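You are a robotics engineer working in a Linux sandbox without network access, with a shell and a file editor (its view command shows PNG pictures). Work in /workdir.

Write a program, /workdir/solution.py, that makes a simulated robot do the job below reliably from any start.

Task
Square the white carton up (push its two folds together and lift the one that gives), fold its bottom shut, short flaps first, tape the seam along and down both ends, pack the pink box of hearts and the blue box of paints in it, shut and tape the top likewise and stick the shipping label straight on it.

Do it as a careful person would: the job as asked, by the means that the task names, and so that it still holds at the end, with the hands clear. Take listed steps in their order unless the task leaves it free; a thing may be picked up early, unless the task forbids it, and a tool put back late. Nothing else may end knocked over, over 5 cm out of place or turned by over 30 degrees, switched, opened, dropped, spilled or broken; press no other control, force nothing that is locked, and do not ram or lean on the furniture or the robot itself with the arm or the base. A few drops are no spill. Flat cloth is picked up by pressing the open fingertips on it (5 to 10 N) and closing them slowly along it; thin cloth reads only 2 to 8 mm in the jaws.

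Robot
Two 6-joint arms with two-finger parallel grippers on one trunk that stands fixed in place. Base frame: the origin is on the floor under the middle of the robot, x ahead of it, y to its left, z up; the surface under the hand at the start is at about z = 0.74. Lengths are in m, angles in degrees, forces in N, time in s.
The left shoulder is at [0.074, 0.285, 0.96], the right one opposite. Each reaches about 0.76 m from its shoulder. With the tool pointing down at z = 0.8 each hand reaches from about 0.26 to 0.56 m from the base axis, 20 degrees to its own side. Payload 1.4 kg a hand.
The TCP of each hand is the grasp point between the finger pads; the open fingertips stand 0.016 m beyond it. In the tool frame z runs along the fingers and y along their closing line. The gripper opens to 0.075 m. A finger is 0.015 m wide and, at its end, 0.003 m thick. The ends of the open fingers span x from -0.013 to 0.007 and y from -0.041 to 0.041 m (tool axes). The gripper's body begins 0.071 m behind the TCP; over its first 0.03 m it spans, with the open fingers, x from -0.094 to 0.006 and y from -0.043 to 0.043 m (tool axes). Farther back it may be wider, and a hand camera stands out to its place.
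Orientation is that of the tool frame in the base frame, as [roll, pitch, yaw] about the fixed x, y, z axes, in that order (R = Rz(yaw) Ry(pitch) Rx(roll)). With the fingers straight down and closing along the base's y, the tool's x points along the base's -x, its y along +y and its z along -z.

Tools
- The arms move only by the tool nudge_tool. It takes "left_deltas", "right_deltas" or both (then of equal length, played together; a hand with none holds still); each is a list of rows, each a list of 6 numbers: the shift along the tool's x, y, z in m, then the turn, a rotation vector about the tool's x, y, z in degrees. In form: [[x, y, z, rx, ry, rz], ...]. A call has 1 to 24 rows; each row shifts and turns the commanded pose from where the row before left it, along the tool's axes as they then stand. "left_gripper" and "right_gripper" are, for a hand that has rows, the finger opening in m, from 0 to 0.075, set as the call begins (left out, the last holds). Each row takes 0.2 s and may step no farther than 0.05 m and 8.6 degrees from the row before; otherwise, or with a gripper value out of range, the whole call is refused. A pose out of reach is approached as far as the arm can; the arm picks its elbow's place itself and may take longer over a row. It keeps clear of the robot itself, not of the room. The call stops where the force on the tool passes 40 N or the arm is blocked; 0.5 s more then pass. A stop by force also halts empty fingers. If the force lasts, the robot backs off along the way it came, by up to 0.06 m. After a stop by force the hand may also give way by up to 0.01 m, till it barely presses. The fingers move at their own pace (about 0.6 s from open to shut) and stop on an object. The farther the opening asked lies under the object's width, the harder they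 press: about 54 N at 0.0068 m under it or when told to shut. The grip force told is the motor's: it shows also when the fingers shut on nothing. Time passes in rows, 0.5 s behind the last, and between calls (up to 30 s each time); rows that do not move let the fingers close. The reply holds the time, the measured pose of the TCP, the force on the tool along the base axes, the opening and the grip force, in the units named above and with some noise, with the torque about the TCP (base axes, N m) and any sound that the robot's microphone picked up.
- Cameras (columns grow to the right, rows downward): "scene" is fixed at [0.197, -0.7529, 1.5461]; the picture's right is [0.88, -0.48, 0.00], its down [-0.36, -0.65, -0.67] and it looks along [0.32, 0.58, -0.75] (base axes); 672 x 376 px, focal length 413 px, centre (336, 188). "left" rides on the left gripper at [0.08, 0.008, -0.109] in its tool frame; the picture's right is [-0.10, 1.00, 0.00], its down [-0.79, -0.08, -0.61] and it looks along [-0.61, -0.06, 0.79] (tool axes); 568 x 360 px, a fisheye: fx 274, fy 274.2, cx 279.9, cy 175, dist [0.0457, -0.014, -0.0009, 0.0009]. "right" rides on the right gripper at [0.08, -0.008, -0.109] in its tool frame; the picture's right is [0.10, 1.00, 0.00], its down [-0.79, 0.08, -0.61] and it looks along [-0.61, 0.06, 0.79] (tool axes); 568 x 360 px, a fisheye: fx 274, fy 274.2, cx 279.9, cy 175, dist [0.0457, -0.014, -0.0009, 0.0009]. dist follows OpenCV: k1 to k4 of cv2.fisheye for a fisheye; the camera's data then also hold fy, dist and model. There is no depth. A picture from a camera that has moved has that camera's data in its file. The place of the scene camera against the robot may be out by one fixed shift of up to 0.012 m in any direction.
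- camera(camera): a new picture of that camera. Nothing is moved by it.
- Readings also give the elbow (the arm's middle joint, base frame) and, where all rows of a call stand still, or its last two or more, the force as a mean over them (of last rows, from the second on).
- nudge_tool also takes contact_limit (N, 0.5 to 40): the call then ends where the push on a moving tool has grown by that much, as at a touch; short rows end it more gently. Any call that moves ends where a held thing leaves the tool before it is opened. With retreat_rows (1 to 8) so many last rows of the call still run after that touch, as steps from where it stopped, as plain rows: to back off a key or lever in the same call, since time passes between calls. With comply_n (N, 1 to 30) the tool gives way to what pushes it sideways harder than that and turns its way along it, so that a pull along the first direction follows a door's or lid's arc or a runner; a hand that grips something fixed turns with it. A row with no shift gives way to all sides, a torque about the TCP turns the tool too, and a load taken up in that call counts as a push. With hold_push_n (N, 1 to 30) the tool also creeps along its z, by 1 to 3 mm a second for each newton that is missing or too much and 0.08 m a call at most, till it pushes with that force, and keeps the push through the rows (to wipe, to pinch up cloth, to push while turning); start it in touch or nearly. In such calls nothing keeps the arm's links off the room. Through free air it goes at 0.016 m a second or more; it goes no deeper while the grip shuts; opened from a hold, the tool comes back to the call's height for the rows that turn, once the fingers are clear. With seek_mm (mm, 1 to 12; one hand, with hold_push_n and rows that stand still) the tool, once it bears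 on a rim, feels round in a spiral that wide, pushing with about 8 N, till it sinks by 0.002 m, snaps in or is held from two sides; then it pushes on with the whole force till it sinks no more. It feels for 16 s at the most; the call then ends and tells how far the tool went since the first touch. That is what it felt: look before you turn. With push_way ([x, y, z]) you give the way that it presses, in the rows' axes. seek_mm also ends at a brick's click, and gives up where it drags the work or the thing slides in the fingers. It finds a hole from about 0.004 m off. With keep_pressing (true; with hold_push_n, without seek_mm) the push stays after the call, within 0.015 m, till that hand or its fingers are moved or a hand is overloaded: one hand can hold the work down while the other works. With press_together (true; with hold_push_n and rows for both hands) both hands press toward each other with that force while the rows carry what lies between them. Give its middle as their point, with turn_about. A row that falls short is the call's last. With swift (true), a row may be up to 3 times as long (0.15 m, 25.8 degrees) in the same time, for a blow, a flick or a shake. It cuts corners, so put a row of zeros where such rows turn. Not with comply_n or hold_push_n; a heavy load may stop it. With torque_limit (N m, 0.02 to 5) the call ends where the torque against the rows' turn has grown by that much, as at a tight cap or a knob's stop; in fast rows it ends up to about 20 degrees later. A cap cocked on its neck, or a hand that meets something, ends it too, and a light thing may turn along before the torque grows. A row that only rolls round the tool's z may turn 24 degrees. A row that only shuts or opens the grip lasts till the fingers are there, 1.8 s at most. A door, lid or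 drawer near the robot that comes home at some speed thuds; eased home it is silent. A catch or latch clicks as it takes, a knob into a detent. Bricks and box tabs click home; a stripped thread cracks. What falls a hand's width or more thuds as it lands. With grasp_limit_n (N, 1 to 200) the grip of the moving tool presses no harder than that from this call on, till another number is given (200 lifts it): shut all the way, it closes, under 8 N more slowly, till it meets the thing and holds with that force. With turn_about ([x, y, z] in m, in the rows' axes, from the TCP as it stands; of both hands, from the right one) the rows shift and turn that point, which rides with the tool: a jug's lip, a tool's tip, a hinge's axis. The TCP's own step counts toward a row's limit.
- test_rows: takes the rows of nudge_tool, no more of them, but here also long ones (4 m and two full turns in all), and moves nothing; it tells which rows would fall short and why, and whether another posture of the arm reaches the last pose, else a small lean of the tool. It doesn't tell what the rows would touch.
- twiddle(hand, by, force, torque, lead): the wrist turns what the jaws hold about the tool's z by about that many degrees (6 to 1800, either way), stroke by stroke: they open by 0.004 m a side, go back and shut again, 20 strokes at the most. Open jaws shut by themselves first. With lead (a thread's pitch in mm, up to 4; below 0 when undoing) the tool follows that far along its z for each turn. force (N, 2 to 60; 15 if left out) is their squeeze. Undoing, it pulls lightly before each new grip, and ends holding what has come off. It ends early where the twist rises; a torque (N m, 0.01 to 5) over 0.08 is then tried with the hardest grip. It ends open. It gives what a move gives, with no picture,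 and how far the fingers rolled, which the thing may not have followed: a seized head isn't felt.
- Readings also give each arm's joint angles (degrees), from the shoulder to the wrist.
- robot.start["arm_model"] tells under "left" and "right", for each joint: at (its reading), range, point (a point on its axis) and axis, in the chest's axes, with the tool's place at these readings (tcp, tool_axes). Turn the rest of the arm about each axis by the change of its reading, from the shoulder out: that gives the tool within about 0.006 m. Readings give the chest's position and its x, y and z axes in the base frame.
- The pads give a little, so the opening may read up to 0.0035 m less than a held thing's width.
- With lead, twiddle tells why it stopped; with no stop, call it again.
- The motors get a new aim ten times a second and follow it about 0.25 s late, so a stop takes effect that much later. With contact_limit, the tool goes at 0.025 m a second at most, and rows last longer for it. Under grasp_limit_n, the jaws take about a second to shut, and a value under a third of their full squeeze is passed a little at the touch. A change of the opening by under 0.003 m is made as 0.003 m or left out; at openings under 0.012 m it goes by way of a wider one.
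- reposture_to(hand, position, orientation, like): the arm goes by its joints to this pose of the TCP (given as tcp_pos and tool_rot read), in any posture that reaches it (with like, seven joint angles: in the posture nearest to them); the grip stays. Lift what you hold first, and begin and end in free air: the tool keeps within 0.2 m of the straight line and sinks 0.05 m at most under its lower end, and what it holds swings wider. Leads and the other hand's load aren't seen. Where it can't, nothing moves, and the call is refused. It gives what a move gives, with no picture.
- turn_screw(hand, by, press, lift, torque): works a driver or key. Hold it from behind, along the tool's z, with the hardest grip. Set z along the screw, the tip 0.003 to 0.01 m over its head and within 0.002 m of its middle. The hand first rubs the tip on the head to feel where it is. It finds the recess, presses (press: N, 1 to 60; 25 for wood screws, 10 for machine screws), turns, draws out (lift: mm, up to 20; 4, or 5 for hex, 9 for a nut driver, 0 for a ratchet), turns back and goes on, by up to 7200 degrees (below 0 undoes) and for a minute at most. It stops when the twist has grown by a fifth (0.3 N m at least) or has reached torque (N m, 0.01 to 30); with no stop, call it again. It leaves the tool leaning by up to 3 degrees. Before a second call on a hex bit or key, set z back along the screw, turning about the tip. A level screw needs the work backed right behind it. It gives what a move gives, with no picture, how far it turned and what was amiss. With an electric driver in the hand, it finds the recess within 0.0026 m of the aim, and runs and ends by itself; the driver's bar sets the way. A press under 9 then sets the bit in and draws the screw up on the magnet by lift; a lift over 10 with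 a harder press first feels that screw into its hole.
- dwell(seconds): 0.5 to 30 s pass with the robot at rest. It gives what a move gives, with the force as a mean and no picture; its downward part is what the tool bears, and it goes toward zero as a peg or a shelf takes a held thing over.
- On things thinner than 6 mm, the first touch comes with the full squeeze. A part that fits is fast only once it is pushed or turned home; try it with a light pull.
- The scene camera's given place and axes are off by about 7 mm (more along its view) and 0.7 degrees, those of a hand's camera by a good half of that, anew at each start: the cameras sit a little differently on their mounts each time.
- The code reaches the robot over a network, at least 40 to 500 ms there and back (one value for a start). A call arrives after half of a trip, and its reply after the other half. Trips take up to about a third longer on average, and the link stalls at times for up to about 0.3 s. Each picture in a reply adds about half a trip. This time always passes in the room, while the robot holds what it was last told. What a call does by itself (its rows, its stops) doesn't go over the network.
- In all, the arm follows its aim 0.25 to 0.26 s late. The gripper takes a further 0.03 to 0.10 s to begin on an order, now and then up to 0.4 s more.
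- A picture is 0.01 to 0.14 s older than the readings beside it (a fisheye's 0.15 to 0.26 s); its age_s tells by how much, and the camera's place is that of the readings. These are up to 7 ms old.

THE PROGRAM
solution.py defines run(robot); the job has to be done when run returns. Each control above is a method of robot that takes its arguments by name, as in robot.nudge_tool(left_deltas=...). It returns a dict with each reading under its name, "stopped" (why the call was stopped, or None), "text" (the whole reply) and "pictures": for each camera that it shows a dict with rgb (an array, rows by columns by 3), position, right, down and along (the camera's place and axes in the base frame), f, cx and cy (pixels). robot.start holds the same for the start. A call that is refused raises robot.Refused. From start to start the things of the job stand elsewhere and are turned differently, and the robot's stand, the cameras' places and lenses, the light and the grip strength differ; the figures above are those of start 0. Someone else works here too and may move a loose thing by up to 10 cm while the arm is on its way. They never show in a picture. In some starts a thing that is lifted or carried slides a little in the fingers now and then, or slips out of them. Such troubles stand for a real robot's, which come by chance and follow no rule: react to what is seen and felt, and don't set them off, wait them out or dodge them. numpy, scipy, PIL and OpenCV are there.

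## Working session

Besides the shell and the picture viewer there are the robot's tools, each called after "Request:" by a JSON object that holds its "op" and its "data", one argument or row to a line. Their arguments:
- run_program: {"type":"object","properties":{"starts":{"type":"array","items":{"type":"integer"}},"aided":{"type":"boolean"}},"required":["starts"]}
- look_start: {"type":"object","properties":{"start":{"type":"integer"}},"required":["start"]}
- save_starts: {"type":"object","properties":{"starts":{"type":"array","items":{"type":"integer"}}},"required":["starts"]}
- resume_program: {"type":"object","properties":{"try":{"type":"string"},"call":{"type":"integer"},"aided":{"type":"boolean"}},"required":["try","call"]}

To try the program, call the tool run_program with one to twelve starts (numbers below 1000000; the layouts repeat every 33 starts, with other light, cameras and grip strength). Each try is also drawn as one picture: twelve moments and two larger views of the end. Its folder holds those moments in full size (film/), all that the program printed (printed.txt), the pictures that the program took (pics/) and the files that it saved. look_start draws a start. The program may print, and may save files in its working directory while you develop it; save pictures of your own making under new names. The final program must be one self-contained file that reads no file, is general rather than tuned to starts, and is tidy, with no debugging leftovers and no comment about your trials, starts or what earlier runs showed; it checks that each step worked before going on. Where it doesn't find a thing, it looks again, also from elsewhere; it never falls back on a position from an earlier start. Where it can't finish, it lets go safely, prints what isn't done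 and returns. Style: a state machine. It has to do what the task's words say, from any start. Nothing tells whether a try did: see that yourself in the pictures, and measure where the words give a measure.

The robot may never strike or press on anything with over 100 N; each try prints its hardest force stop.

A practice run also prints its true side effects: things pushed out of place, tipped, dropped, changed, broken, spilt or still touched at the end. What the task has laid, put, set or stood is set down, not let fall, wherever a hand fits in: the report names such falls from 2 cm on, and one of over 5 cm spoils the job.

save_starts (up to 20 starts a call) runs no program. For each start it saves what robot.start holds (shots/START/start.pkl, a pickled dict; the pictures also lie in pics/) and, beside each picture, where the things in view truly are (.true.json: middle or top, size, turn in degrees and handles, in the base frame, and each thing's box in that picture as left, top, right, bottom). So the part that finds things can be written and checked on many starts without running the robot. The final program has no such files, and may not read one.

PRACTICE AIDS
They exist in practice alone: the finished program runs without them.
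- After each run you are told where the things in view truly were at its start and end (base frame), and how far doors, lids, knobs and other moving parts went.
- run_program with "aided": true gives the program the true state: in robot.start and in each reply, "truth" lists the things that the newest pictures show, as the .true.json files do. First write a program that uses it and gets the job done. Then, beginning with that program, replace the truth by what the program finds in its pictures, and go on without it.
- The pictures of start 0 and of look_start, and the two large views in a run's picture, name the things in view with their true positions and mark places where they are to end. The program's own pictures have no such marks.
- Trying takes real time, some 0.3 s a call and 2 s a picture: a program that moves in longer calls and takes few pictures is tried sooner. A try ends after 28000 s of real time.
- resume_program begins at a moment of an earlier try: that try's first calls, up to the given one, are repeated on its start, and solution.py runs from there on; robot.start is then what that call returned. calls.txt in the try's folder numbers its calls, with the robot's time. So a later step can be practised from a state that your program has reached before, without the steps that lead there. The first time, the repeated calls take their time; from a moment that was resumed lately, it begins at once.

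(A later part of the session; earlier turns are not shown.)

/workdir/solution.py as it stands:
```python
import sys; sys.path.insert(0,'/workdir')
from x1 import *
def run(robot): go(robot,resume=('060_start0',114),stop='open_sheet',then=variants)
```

```bash
cd /workdir && cat steps.py; cat dev.py; cat ed.py; cat lg
```

```text
from ctl import *
U=P(0,-1,0)
def ways(*a): return {h:[x[h] for x in a] for h in SIDE}
def clamp(m,u,th,beta,roll,out=0.0,F=0):
    v=np.cross(Z,u);o={};b=np.radians(beta);a=np.radians(th)
    for h in SIDE:
        n=u*SIDE[h];e=v*np.cos(a)-Z*np.sin(a)
        R=frame(n*np.cos(b)+e*np.sin(b),x=e*np.cos(b)-n*np.sin(b))@Rz(-SIDE[h]*roll)
        o[h]=Aim(m-n*(0.104+out),R,TIP,n*F+Z*0.35*(F>0))
    return o
def shove(b,m,u,m2,u2):
    k=(75,38,20)
    b.travel(**clamp(m+Z*0.02,u,*k,0.04),grip={'left':0.0,'right':0.0})
    b.move(**clamp(m,u,*k,0.01));b.move(**clamp(m,u,*k,0,5),gain=0)
    b.move(**clamp(m2,u2,*k,0,5),gain=0,step=0.015,tag='drag')
    b.move(**clamp(m2,u2,*k,0.025),free=True)
def flip(b,m,u,top=0.895):
    K=lambda t: (48+14*t,15,-20+152*t)
    b.travel(**clamp(m+Z*0.01,u,50,25,-10,0.025),grip={'left':0.0,'right':0.0},tag='pre')
    b.move(2,**clamp(m,u,*K(0),0.01),tag='near')
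    b.move(**clamp(m,u,*K(0),0.0,3),gain=0,tag='touch')
    b.move(**clamp(m,u,*K(0),0.0,7),gain=0,tag='clamp')
    w=np.linalg.norm(b.left.point()-b.right.point())/2-0.104;hi=m*[1,1,0]+Z*top;lo=hi+Z*(0.812-top)
    b.move(**clamp(hi,u,*K(0),w,7),gain=0,step=0.015,tag='lift')
    for T in np.linspace(0,1,21)[1:].reshape(4,5):
        b.move(**ways(*[clamp(hi,u,*K(t),w,7) for t in T]),gain=0,tag='turned')
    b.snap('scene')
    b.move(**clamp(lo+Z*0.015,u,*K(1),w,7),gain=0,step=0.015,tag='low')
    b.move(**clamp(lo-Z*0.008,u,*K(1),w,7),gain=0,tag='down')
    b.move(**clamp(lo,u,*K(1),0.01),free=True,tag='ease')
    b.move(**ways(clamp(lo,u,*K(1),0.03),clamp(lo+Z*0.05,u,62,28,100,0.05),clamp(lo+Z*0.10,u,70,40,20,0.07)),free=True,tag='off');b.snap('scene')
def outward(h,p,az,tilt):
    d=unit((p-P(0.06,0.3*SIDE[h],0))*[1,1,0]);return rv(np.cross(d,Z)*np.radians(tilt))@tool(az,0)
def pick(b,look,top):
    for attempt in range(3):
        p,az=look();a=Aim(P(p[0],p[1],top-0.004),tool(az,0),O3)
        b.travel(left=a.by(Z*0.07).but(R=outward('left',p,az,6)),grip={'left':0.075});b.move(left=a.by(Z*0.035))
        if np.linalg.norm((look()[0]-p)[:2])<0.006: break
    b.move(2,left=a,tag='at')
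    print(b.grip(left=0.0,limit=15))
    b.left.weight=0.7;b.move(left=a.by(Z*0.06).but(R=outward('left',p,az,6)),free=True,tag='up')
def put(b,p,az,top):
    a=Aim(P(p[0],p[1],top-0.004),tool(az,0),O3)
    b.travel(left=a.by(Z*0.06));b.move(left=a.by(Z*0.01));b.move(left=a,gain=0,tag='put');b.left.weight=0
    b.grip(left=0.075);b.move(left=a.by(Z*0.07),free=True)
def pack(b,c,u,top):
    az=azim(u);v=np.cross(Z,u);p=c*[1,1,0]-u*0.022
    A=lambda z,t,lean: Aim(p+Z*z,outward('left',p,0,t)@tool(0,0).T@tool(az,-lean),O3)
    b.travel(left=[Aim(P(0.36,0.25,0.965),tool(az/2,15),O3),A(0.965,20,0)]);b.move(left=A(0.965,20,0),tag='over');b.snap('left')
    b.move(left=[A(0.92,12,0),A(0.88,6,2),A(top+0.03,1,7)],step=0.015,tag='in');b.move(left=A(top,1,7),gain=0,tag='down')
    b.left.weight=0;b.grip(left=min(0.075,b.left.gap+0.016));b.snap('left')
    b.move(left=[A(0.88,6,2),A(0.92,12,0),A(0.965,20,0)],step=0.02,free=True,tag='out')
OTHER={'left':'right','right':'left'}
def pad(R,d,gap): return TIP+P(0,np.sign(-d@R[:,1])*gap/2,0)
def padpush(b,h,hinge,d,R,a1,gap=0.06,r=0.05,F=4.5,tag='p'):
    AT=pad(R,d,gap);o=OTHER[h];hold=b.arms[o].aim
    def at(a,r,F=0):
        a=np.radians(a);return Aim(hinge+r*(np.sin(a)*d+np.cos(a)*Z),R,AT,F*(np.cos(a)*d-np.sin(a)*Z))
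    b.move(**{h:Aim(hinge-d*0.02+Z*0.052,R,AT)},grip={h:gap},tag=tag+'pre')
    for A in np.array_split(np.linspace(0,a1,13),3):
        b.move(**{h:[at(a,r,F*min(1,0.3+a/30)) for a in A],o:[hold.but(F=hold.F-d*3*np.clip(min(a/15,np.cos(np.radians(a))*1.2),0,1)) for a in A]},gain=0.3,tag=(tag,round(A[-1])))
    p=b.arms[h].point(AT)
    b.move(**{h:[Aim(p+Z*0.02,R,AT),Aim(p*[1,1,0]+Z*(hinge[2]+0.06),R,AT)],o:hold},free=True,tag=tag+'rel')
def shortflaps(b,where):
    c,u,v=where();phi=azim(u)
    RR=tool(phi+90,28);RL=rv(-v*np.radians(22))@tool(phi+90,20);far=c+u*0.102-Z*0.004;near=c-u*0.102-Z*0.004
    b.travel(right=Aim(far+Z*0.10,RR),left=Aim(near+Z*0.10-u*0.02,RL,pad(RL,u,0.06)),grip={'left':0.06,'right':0.06})
    b.move(2,right=Aim(far+Z*0.035,RR));print(b.grip(right=0.0))
    b.move(right=Aim(far+Z*0.035,RR,F=-Z*3),gain=0,tag='pinch')
    padpush(b,'left',near,u,RL,112,tag='near')
    c,u,v=where();near=c-u*0.102-Z*0.004;far=c+u*0.102-Z*0.004
    b.move(left=[Aim(near-u*0.04+Z*0.05,RL),Aim(near-u*0.025-Z*0.015,RL)],grip={'left':0.0},free=True)
    b.move(left=Aim(near-u*0.004-Z*0.015,RL),tag='stop')
    b.move(right=Aim(far+Z*0.045,RR),gain=0,grip={'right':0.06},still=4)
    padpush(b,'right',far,-u,RR,112,tag='far')
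    b.move(left=[Aim(near-u*0.03-Z*0.01,RL),Aim(near-u*0.05+Z*0.06,RL)],right=Aim(far+u*0.04+Z*0.09,RR),free=True,tag='off')
def rollaim(c,u,h,lam,g,ins=0.035,ip=0.014,z=0,F=0,soft=False,tilt=68):
    lam=max(lam,15*(h=='right'));s=SIDE[h];e=-s;v=np.cross(Z,u);R0=tool(azim(s*u)+0.15*lam*(h=='left'),tilt);R=rv(R0[:,2]*np.radians(lam))@R0
    d=ins/np.sin(np.radians(tilt));at=P(0.007,np.sign(-s*v@R0[:,1])*g/2,0.016-d)
    return Aim(c+e*u*0.1+s*v*(0.071-ip)+Z*(z-0.002+0.008*np.sin(np.radians(lam))),R,at,-Z*F,[Z] if soft else ())
def longflaps(b,where):
    c,u,v=where()
    A=lambda *a,**k: {h:rollaim(c,u,h,*a,**k) for h in SIDE}
    pre=A(0,0.05,ip=0.025,z=0.045)
    b.travel(**{h:a.back(0.075) for h,a in pre.items()},grip={h:0.05 for h in SIDE});b.move(**{h:a.back(0.06) for h,a in pre.items()},tag='pre')
    b.move(**pre,tag='in')
    b.move(**A(0,0.05,ip=0.025,F=3),gain=0.3)
    b.move(**A(0,0.05,ip=0.025,F=7,soft=True),tag='down',gain=0.5)
    b.move(**A(0,0.022,F=7,soft=True),grip={h:0.022 for h in SIDE},tag='close',gain=0.5)
    for lam in (20,40,58,76): b.move(**A(lam,0.022,F=7,soft=True),tag=lam,gain=0.4)
    b.left.bias[:]=0
    b.move(left=A(45,0.03,F=4,soft=True)['left'],grip={'left':0.03},gain=0.3,tag='unroll')
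    b.move(left=A(10,0.05,ip=0.03,z=0.005)['left'],grip={'left':0.05},gain=0.3,tag='unroll')
    b.move(left=Aim(c-u*0.06+v*0.04+Z*0.056,tool(azim(u),60,-16)),grip={'left':0.075},free=True,tag='up')
    c2,u2,v2=where();R=tool(azim(u2),55);p=c2-u2*0.03
    b.move(left=Aim(p+Z*0.054,R@Rz(-16)),gain=0.5,tag='over')
    for z,F,k in ((0.04,2,-6),(0.028,4,0)): b.move(left=Aim(p+Z*z,R@Rz(k),F=-Z*F),gain=0.5,tag=z)
    b.right.bias[:]=0
    b.move(right=A(76,0.034,F=2,soft=True)['right'],grip={'right':0.034},gain=0,tag='ropen')
    b.move(right=A(76,0.034,z=0.003)['right'].back(0.06),free=True,tag='rout')
    for z,F in ((0.016,8),(0.006,11)): b.move(left=Aim(p+Z*z,R,F=-Z*F),grip={'left':0.06},gain=0.5,tag=z)
    b.move(left=Aim(c2,R,F=-Z*11,soft=[Z]),grip={'left':0.045},gain=0.5)
    b.move(left=Aim(c2,R,F=-Z*15,soft=[Z]),gain=0.5,tag='hold')
def takegun(b,p2,yaw):
    G2=Rz(yaw);g=Aim(p2,grasp_rev(G2),O3);r=b.right
    b.travel(right=g.by(Z*0.1),grip={'right':0.06});b.move(right=g.by(Z*0.035));b.move(2,right=g,tag='rev')
    print(b.grip(right=0.0,limit=200));r.weight=4.5;r.cg=g.R.T@G2@P(0.075,0.02,0)
    b.move(right=g.by(Z*0.12),free=True)
def putgun(b,p2,yaw):
    r=b.right;g=Aim(p2,grasp_rev(Rz(yaw)),O3)
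    b.travel(right=g.by(Z*0.12));b.move(2,right=g.by(Z*0.012));r.weight=1;b.move(right=g,gain=0);r.weight=0
    b.grip(right=0.06);b.move(right=g.by(Z*0.1),free=True)
def tape(b,where):
    c,u,v=where();d=-u;r=b.right;l=b.left;z0=c[2];phi=azim(u)
    A=lambda a,z,g,F=O3,soft=(): gaim(c+u*a+Z*z,d,g,F,soft)
    rol=lambda: np.array([u,v,Z])@(r.point(RLR)-c)
    b.travel(right=A(0.2,0.03,-15));b.move(2,right=A(0.135,-0.05,-15),tag='pre')
    b.move(right=A(0.122,-0.05,-15))
    b.move(right=A(0.115,-0.05,-15,d*4),gain=0.3,tag='touch')
    for z in (-0.03,-0.014): b.move(right=A(0.115,z,-15,d*4,[u]),gain=0.5,tag=z)
    a=rol()[0]
    b.move(right=A(a,-0.012,-15,d*1.5),gain=0.5,tag='ease')
    for i in range(4):
        b.move(right=A(a,0.018,-15,Z*1),gain=0.7,tag='up')
        if rol()[2]>0.014: break
    b.move(right=A(a-0.02,0.018,-15,d*1),gain=0.5,tag='over')
    b.move(right=A(a-0.025,0.015,-15,-Z*10),gain=0.3,tag='on')
    b.move(right=A(0.06,0.015,-12,d*1.5-Z*10,[Z]),gain=0.5,tag='top')
    h=l.here();l.aim=h
    W=[Aim(P(0.32,0.45,0.98),tool(25,40)),Aim(P(0.42,0.40,z0+0.25),tool(10,68)),Aim(c+P(0.05,0.16,0.26),tool(-30,68)),Aim(c-v*0.03+Z*0.13,tool(phi+42,52,-20)),Aim(c-v*0.035+Z*0.02,tool(phi+44,35,-32))]
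    b.move(left=[h.by(Z*0.02),h.by(Z*0.04-u*0.15)],free=True)
    b.travel(left=W[0],grip={'left':0.04},tag='away')
    for a,g in ((0.03,-5),(-0.005,5),(-0.035,20),(-0.06,38),(-0.078,56),(-0.086,72)): b.move(right=A(a,0.015,g,d*1.5-Z*(10 if g<50 else 7),[Z]),gain=0.5,tag=a)
    b.travel(left=W[1:],tag='over')
    b.move(2,left=W[-1].by(-Z*0.02).but(F=-Z*14),gain=0.3,tag='hold')
    b.snap('scene')
    z1=rol()[2]
    for a in np.arange(-0.094,-0.132,-0.006):
        b.move(right=A(a,z1,72,d*1-Z*5),gain=0,tag=round(a,3))
        if rol()[2]<z1-0.005: break
    a=rol()[0]
    for z in (-0.005,-0.02,-0.035,-0.05,-0.058): b.move(right=A(a,z,72,-Z*1.5+u*4.5,[u]),gain=0.4,tag=z)
    b.move(right=A(rol()[0],-0.058,72),gain=0.3,tag='ease')
    b.travel(left=W[::-1],step=0.03,tag='away')
    a=rol()[0];b.heard=[]
    for g in (60,50,42,34,26):
        b.move(right=A(a-0.003,-0.058,g),gain=0.5,tag=g)
        if 'snap' in ''.join(b.heard): break
    b.move(right=[A(a-0.02,-0.05,g),A(a-0.02,0.06,g)],tag='off')
    b.travel(right=[A(0,0.07,10),A(0.2,0.05,-10)])
"dev harness: logs, pickles the job at each state, resumes"
import prog,pickle,sys,os,copy,traceback
from prog import *
np.set_printoptions(precision=3,suppress=True,linewidth=200)
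S=dict(n=0,truth={},job=None,fresh={},t=0)
def log(*a):
    with open('log.txt','a') as f: print(*a,file=f)
def brief(T):
    o=[]
    for n,t in T.items():
        if 'now' in t and n.startswith('white'):
            w=n.split()
            if len(w)>4 and abs(t['now'])<1.5: continue
            if len(w)==4 and w[2]!='back': continue
            o.append(w[2][0].upper()+(w[3][0] if len(w)>4 else 'W')+'=%.0f'%t['now'])
    s=' '.join(sorted(o,key=lambda a:(a[1],a[0])))
    if 'white carton' in T: t=T['white carton'];s+=" |%d %d %d"%tuple(round(x*1e3) for x in t['centre'])+f" y{t['yaw']:.0f} t{t['tilt']}"
    return s
def push(a):
    "force at the aim point, from the joints' deflection"
    rd=inverse(a.side,*a.reading)[0];tau=STIFFNESS*(inverse(a.side,*a.command)[0]-rd-a.friction*a.sense)-a.work_torque(a.q,None)
    Jp=jacobian(a.side,a.q,a.point(a.aim.at))[:3];w=1/np.array([0.4,1.0,1.2,0.15,0.1,0.1])
    return np.linalg.lstsq(Jp.T*w[:,None],tau*w,rcond=None)[0]
def where():
    fr=[f for f in traceback.extract_stack() if f.filename.endswith(('prog.py','solution.py')) and f.name not in('call','send','move','travel','grip','look','work','enter','run','after_stop','<lambda>','<listcomp>')]
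    return '/'.join(f.name for f in fr[-2:])+':%d'%fr[-1].lineno if fr else ''
class Robot:
    def __init__(s,r): s.r=r;s.start=r.start;s.Refused=r.Refused;s.see(r.start)
    def see(s,reply):
        if 'truth' in reply:
            S['fresh']={t['name']:t for t in reply['truth']};S['truth'].update(S['fresh'])
    def __getattr__(s,name):
        def f(**k):
            try: reply=getattr(s.r,name)(**k)
            except s.r.Refused as e: log('REFUSED',e);raise
            S['n']+=1;s.see(reply);S['t']=reply.get('time_s',S['t']);S['hands']=[h for h in SIDES if h+'_deltas' in k]
            if name=='camera': log(f"#{S['n']} pic {k['camera']} {where()}")
            return reply
        return f
_call=Rig.call;_send=Rig.send
def call(rig,control,**k):
    reply=_call(rig,control,**k);S['reply']=reply
    S.setdefault('odd',[]).extend(l[:150] for l in reply['text'].split('\n') if not l.startswith(('left_','right_','time_s','chest','left joints','right joints','stops so')))
    return reply
def send(rig,poses,jaws,**k):
    r=_send(rig,poses,jaws,**k);o=[]
    for h in poses:
        a=rig.arms[h];A=a.aim
        o.append(f"{h[0]} e{((a.point(A.at)-A.p)*1000).round().astype(int).tolist()} {norm(turn_between(A.R,a.R)):.0f}d F{push(a).round().astype(int).tolist()} R{norm(np.array(S['reply'][h+'_contact_force'])):.0f} g{a.gap*1e3:.0f}".replace(', ',' '))
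    odd=S.pop('odd',[])
    log(f"#{S['n']} {S['t']:.0f}s {where()}",' '.join(o),brief(S['fresh']),*(['>>',odd] if odd else []))
    return r
Rig.call=call;Rig.send=send
_look=Rig.look
def look(rig,camera):
    v=_look(rig,camera);v.n=S['n'];v.truth=dict(S['fresh'])
    c=copy.copy(v);c.rgb=cv2.imencode('.png',v.rgb)[1];c.free=cv2.imencode('.png',v.free)[1]
    with open('views.pkl','ab') as f: pickle.dump(c,f)
    return v
Rig.look=look
def views(run):
    out=[]
    with open(f'/workdir/runs/{run}/views.pkl','rb') as f:
        while True:
            try: v=pickle.load(f)
            except EOFError: return out
            v.rgb=cv2.imdecode(v.rgb,-1);v.free=cv2.imdecode(v.free,-1);out.append(v)
def save(job,state):
    r=job.rig.robot;job.rig.robot=None
    pickle.dump((job,state,S['truth']),open(f"job_{S['n']}.pkl",'wb'));job.rig.robot=r
def load(run,n=None):
    import glob
    if n is None: n=max(int(f.split('_')[-1][:-4]) for f in glob.glob(f'/workdir/runs/{run}/job_*.pkl'))
    return pickle.load(open(f'/workdir/runs/{run}/job_{n}.pkl','rb'))
class Halt(BaseException): pass
def go(robot,resume=None,stop=None,state=None,then=None,cls=None):
    cls=cls or Job;r=Robot(robot)
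    if resume:
        job,st,T=load(*resume);job.__class__=cls;job.rig.robot=r;S['n']=resume[1];S['truth']={**T,**S['truth']};state=state or st
    else: job=cls(r)
    S['job']=job;_enter=cls.enter
    def enter(self,st):
        save(self,st);msg=f"== #{S['n']} {S['t']:.0f}s {st}";log(msg)
        if st==stop: raise Halt
        try: return _enter(self,st)
        except Setback as e: log('!! SETBACK',where(),e,'line',traceback.extract_tb(e.__traceback__)[-1].lineno);raise
    cls.enter=enter
    try: job.work(state or 'survey');save(job,None)
    except Halt: pass
    except Exception: log(traceback.format_exc());print(traceback.format_exc()[-700:]);save(job,None);return
    if then: then(job);save(job,None)
_fit=prog.fit
def fit(shape,guess,spread,views,colour,*a,**k):
    f=_fit(shape,guess,spread,views,colour,*a,**k)
    if S['job']: log(f"   fit {colour} {''.join(v.camera[0] for v in views)[:6]} s{f.support:.2f}",(f.state*np.r_[1e3,1e3,np.ones(len(f.state)-2)]).round(0).astype(int).tolist(),'+-',(f.doubt*np.r_[1e3,1e3,np.ones(len(f.state)-2)]).round(1).tolist()[:4])
    return f
prog.fit=fit
def sub(f,a,b,n=1):
    f='/workdir/src/'+[x for x in __import__('os').listdir('/workdir/src') if x.startswith(f)][0];s=open(f).read();assert s.count(a)>=1,(f,a);open(f,'w').write(s.replace(a,b) if n==0 else s.replace(a,b,n))
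def put(f,name,text):
    "replaces the function or method of that name"
    import re
    f='/workdir/src/'+[x for x in __import__('os').listdir('/workdir/src') if x.startswith(f)][0];L=open(f).read().split('\n')
    i=[k for k,l in enumerate(L) if re.match(r'\s*(def|class) '+name+r'[(:]',l)];assert len(i)==1,(name,i);i=i[0];ind=len(L[i])-len(L[i].lstrip());j=i+1
    while j<len(L) and (not L[j].strip() or len(L[j])-len(L[j].lstrip())>ind): j+=1
    while not L[j-1].strip(): j-=1
    new=text.strip('\n').split('\n') if text else []
    if not new:
        while j<len(L) and not L[j].strip(): j+=1
    open(f,'w').write('\n'.join(L[:i]+new+L[j:]))
#!/bin/bash
# log of the last run (or run $3), from call $1 to call $2
d=${3:-$(ls runs | tail -1)}; awk -v a=${1:-0} -v b=${2:-99999} '{if($1 ~ /^#/) n=substr($1,2)+0; if(n>=a && n<=b && $2!="pic") print}' runs/$d/log.txt | cut -c1-${W:-190}
```

```bash
cd /workdir; cat x1.py; cat solution.py; grep -n "grasp_rev\|gunframe\|RLR\|def gaim" -A3 ctl.py | head -40
```

```text
from dev import *
def variants(job):
    rig,H,sc=job.rig,job.handling,job.scene
    place=sc.places['sheet'];flat=Carton('lying', np.r_[place - (SPAN / 2) * heading(place[2]), 2, np.zeros(4)]);u=flat.u
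    def stop(out=0,up=0,push=0): return Aim(at_height(flat.at(-HALF_LENGTH-0.002-out),TABLE+0.002+up),tool(place[2],38,-90),force=push*u-4*Z*(up==0))
    rig.travel(left=stop(0.01,0.04),jaws={'left':0});rig.move(left=stop(0.008,0.008));rig.move(left=stop(0.004),gain=0.3)
    for name,tau,roll,g,up in (('edge26',26,0,0.06,0),('g12',30,90,0.012,0),('g20',20,90,0.02,0),('g12low',22,90,0.012,0),('g12high',37,90,0.012,0)):
        log('--',name);R=tool(place[2]+180,tau,roll);side=np.sign(u@R[:,1])
        at=vec(-0.013,0,0.016) if roll==0 else TIP-side*(g/2+0.003)*Y
        low=min((R@(vec(x,y,0.016)-at))[2] for x in(-0.013,0.007) for y in(-g/2-0.003,g/2+0.003))
        def c(lift=0,push=0,out=0,down=0): return Aim(at_height(flat.at(HALF_LENGTH+SPAN-0.008+out),TABLE-low+lift),R,at,-push*u-down*Z,u if push else None)
        rig.travel(right=c(0.04,out=0.02),jaws={'right':g});rig.move(right=c(0.008,out=0.02));rig.move(right=c(out=0.018,down=2),gain=0.3)
        try:
            rig.move(stop(push=1),c(push=3,down=2),gain=0.3,angle=2);log(S['reply']['left_contact_force'],S['reply']['left_ft_torque'])
            rig.move(stop(push=6),c(push=7,down=1),gain=0.3,angle=2);log(S['reply']['left_contact_force'],S['reply']['left_ft_torque'])
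            for p,l in ((7,0.008),(10,0.012),(13,0.014),(16,0.016),(16,0.026)): rig.move(stop(push=p-1),c(l,p),gain=0.4,angle=2)
            rig.move(stop(push=3),c(0.003,4),gain=0)
        except Setback as e: log('STOP',e)
        rig.move(stop(),c(0.003,out=0.03),free=True);rig.move(right=c(0.05,out=0.03),free=True)
import sys; sys.path.insert(0,'/workdir')
from x1 import *
def run(robot): go(robot,resume=('060_start0',114),stop='open_sheet',then=variants)
148:def grasp_rev(G,al=3):
149-    a=np.radians(al);gx,gz=G[:,0],G[:,2]
150-    return frame(-gz*np.cos(a)+gx*np.sin(a),x=gx*np.cos(a)+gz*np.sin(a))
151:def gunframe(d,gam):
152-    g=np.radians(gam);gx=-Z*np.cos(g)-d*np.sin(g);gy=-d*np.cos(g)+Z*np.sin(g)
153-    return np.column_stack([gx,gy,np.cross(gx,gy)])
154:RLR=grasp_rev(np.eye(3)).T@P(0.192,-0.029,0)
155:def gaim(p,d,gam,F=O3,soft=()): return Aim(p,grasp_rev(gunframe(d,gam)),RLR,np.asarray(F,float),soft)
156-def gun(b):
157-    t=truth(b.last).get('red tape gun');return t and (t['centre'],t['yaw'],t['tilt'],t.get('handles'))
158-def cframe(b,end='bottom',default=None):
```

```bash
cd /workdir && cat dryrun.py; cat ov.py; ls runs | tail -12; ls runs/064*; cat shots/0/*scene*.true.json | head -c 3500
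```

```text
"kinematic dry run over true layouts"
from prog import *
import prog,pickle,lay,sys,time
np.set_printoptions(precision=3,suppress=True,linewidth=200)
F=pickle.load(open('found.pkl','rb'))
def layout(s):
    k=[r for r in F if r.endswith(f'start{s}')]
    if k: return F[k[0]]
    T=lay.load(s);c=T.get('white carton') or dict(centre=[0.47,-0.12,0],yaw=-100);tp={'sheet':vec(*(c['centre']+0.07*heading(c['yaw']))[:2],c['yaw'])}
    for n,k in(('pink box','pink box of hearts'),('blue box','blue box of paints'),('label','shipping label')): tp[n]=vec(*T[k]['centre'][:2],T[k]['yaw']+90)
    g=T.get('red tape gun') or dict(centre=[c['centre'][0]+0.05,c['centre'][1]-0.35,0],yaw=10)
    tp['gun']=vec(*(g['centre']+turn(Z,g['yaw'])@vec(-0.057,-0.016,0))[:2],g['yaw'])
    fr=min(0.35,tp['label'][0]-0.36)
    return tp,(fr,min(0.54,tp['label'][1]+0.35)),Block(vec(fr+0.5,-0.2,TABLE),vec(0.14,0.44,0.54))
class Dry(Rig):
    worst=[]
    def send(s,poses,jaws,**k):
        for n in poses:
            a=s.arms[n];a.q=a.angles(a.aim);a.p,a.R=a.pose(a.q);a.command=a.reading=(a.p,a.R)
        for n,g in jaws.items(): s.arms[n].gap=max(g,0.05 if k.get('grasp_limit_n')==BOX_GRIP else 0)
        import traceback
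        fr=[f for f in traceback.extract_stack() if f.filename.endswith('prog.py') and f.name not in('send','move','travel','grip')][-1]
        for n in poses:
            a=s.arms[n];sp=a.spheres()[6:];o={k:(b.distance(sp[:,:3])-sp[:,3]).min() for k,b in s.obstacles.items() if k not in('carton','sheet')}
            o['table']+=0.012;o['arm']=sphere_gap(a.spheres(),s.other(a).spheres())-0.02
            s.log.append((f'{fr.name}:{fr.lineno}',n[0],a.margin(a.aim),o))
def make(s):
    class R: start=pickle.load(open(f'shots/{s}/start.pkl','rb'))
    job=Job(R);job.rig.__class__=Dry;job.rig.log=[];tp,tb,lf=layout(s);sc=job.scene;sc.front,sc.left_end=tb
    for n,p in tp.items(): sc.note(n,p)
    job.rig.obstacles['leaflet']=lf
    sc.find=lambda n,*a,**k: sc.places[n]
    def measure(e,*a,**k): sc.note_carton(e);return e
    sc.measure=measure
    return job
def report(job,skip=()):
    L=job.rig.log;m=min(L,key=lambda l:l[2]);o=f'margin {m[2]:.0f} {m[1]} {m[0]}'
    for k in sorted({k for l in L for k in l[3]}):
        c=[l for l in L if k in l[3] and not any(l[0].startswith(a) and k.startswith(b) for a,b in skip)]
        if not c: continue
        m=min(c,key=lambda l:l[3][k])
        if m[3][k]<0.006: o+=f' | {k} {m[3][k]*1e3:.0f} {m[1]} {m[0]}'
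    return o
if __name__=='__main__':
  for s in map(int,sys.argv[2:]) if sys.argv[2:] else range(33):
    job=make(s);st='clear_work_place';seq=[];t=time.time()
    try:
        while st!=sys.argv[1] and len(seq)<60: seq.append(st);st=job.enter(st)
    except Setback as e: print('SETBACK',st,e)
    P=job.scene.places
    print(s,'%.0fs'%(time.time()-t),seq.count('clear_work_place')-1,seq.count('place_sheet')-1,np.round([job.scene.front,job.scene.left_end],2),*(P[k].round(2) for k in('sheet','pink box','blue box')),report(job,[('pick','pink'),('pick','blue')]))
from dev import *
def ortho(V,z,step=0.002):
    g=table_grid(z,step);tot=np.zeros(g.shape,np.float32);w=np.zeros(g.shape[:2],np.float32)
    for v in V:
        px=v.project(g);s=v.sample(v.free,px)*np.float32(unit(v.position-g)[...,2]**2);tot+=s[...,None]*v.sample(v.rgb,px);w+=s
    return (tot/np.maximum(w,1e-3)[...,None])[...,::-1].astype(np.uint8)
def up(im): return np.ascontiguousarray(np.swapaxes(im,0,1)[::-1,::-1])
def like(V,c,z,step=0.002): return cv2.cvtColor((fused(V,c,table_grid(z,step))[0]*255).astype(np.uint8),cv2.COLOR_GRAY2BGR)
def overlay(v,shapes,scale=1.5,col=(0,200,0)):
    im=cv2.resize(v.rgb[...,::-1],None,fx=scale,fy=scale,interpolation=cv2.INTER_CUBIC)
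    for f in shapes:
        p=edge_points(f,np.ceil(norm(np.roll(f,-1,1)-f).ravel()/0.005+1e-6).astype(int))[0]
        for u in v.project(p):
            if np.abs(u).max()<2000: cv2.circle(im,tuple(((u+0.5)*scale-0.5).round().astype(int)),0,col,-1)
    cv2.putText(im,f"{getattr(v,'n','')} {v.camera}",(4,14),0,0.5,(0,255,255),1)
    return im
def tile(ims,cols=2,out='/workdir/v/m.png'):
    H=max(i.shape[0] for i in ims);W=max(i.shape[1] for i in ims);ims=[cv2.copyMakeBorder(i,0,H-i.shape[0],0,W-i.shape[1],0) for i in ims]
    while len(ims)%cols: ims.append(np.zeros_like(ims[0]))
    cv2.imwrite(out,np.vstack([np.hstack(ims[i:i+cols]) for i in range(0,len(ims),cols)]))
059_start23
059_start26
059_start27
059_start9
060_start0
060_start14
060_start23
060_start27
061_start0
062_start0
063_start0
064_start0
calls.txt
film
film.png
job_114.pkl
job_176.pkl
log.txt
pics
printed.txt
solution.pycat: 'shots/0/*scene*.true.json': No such file or directory
```

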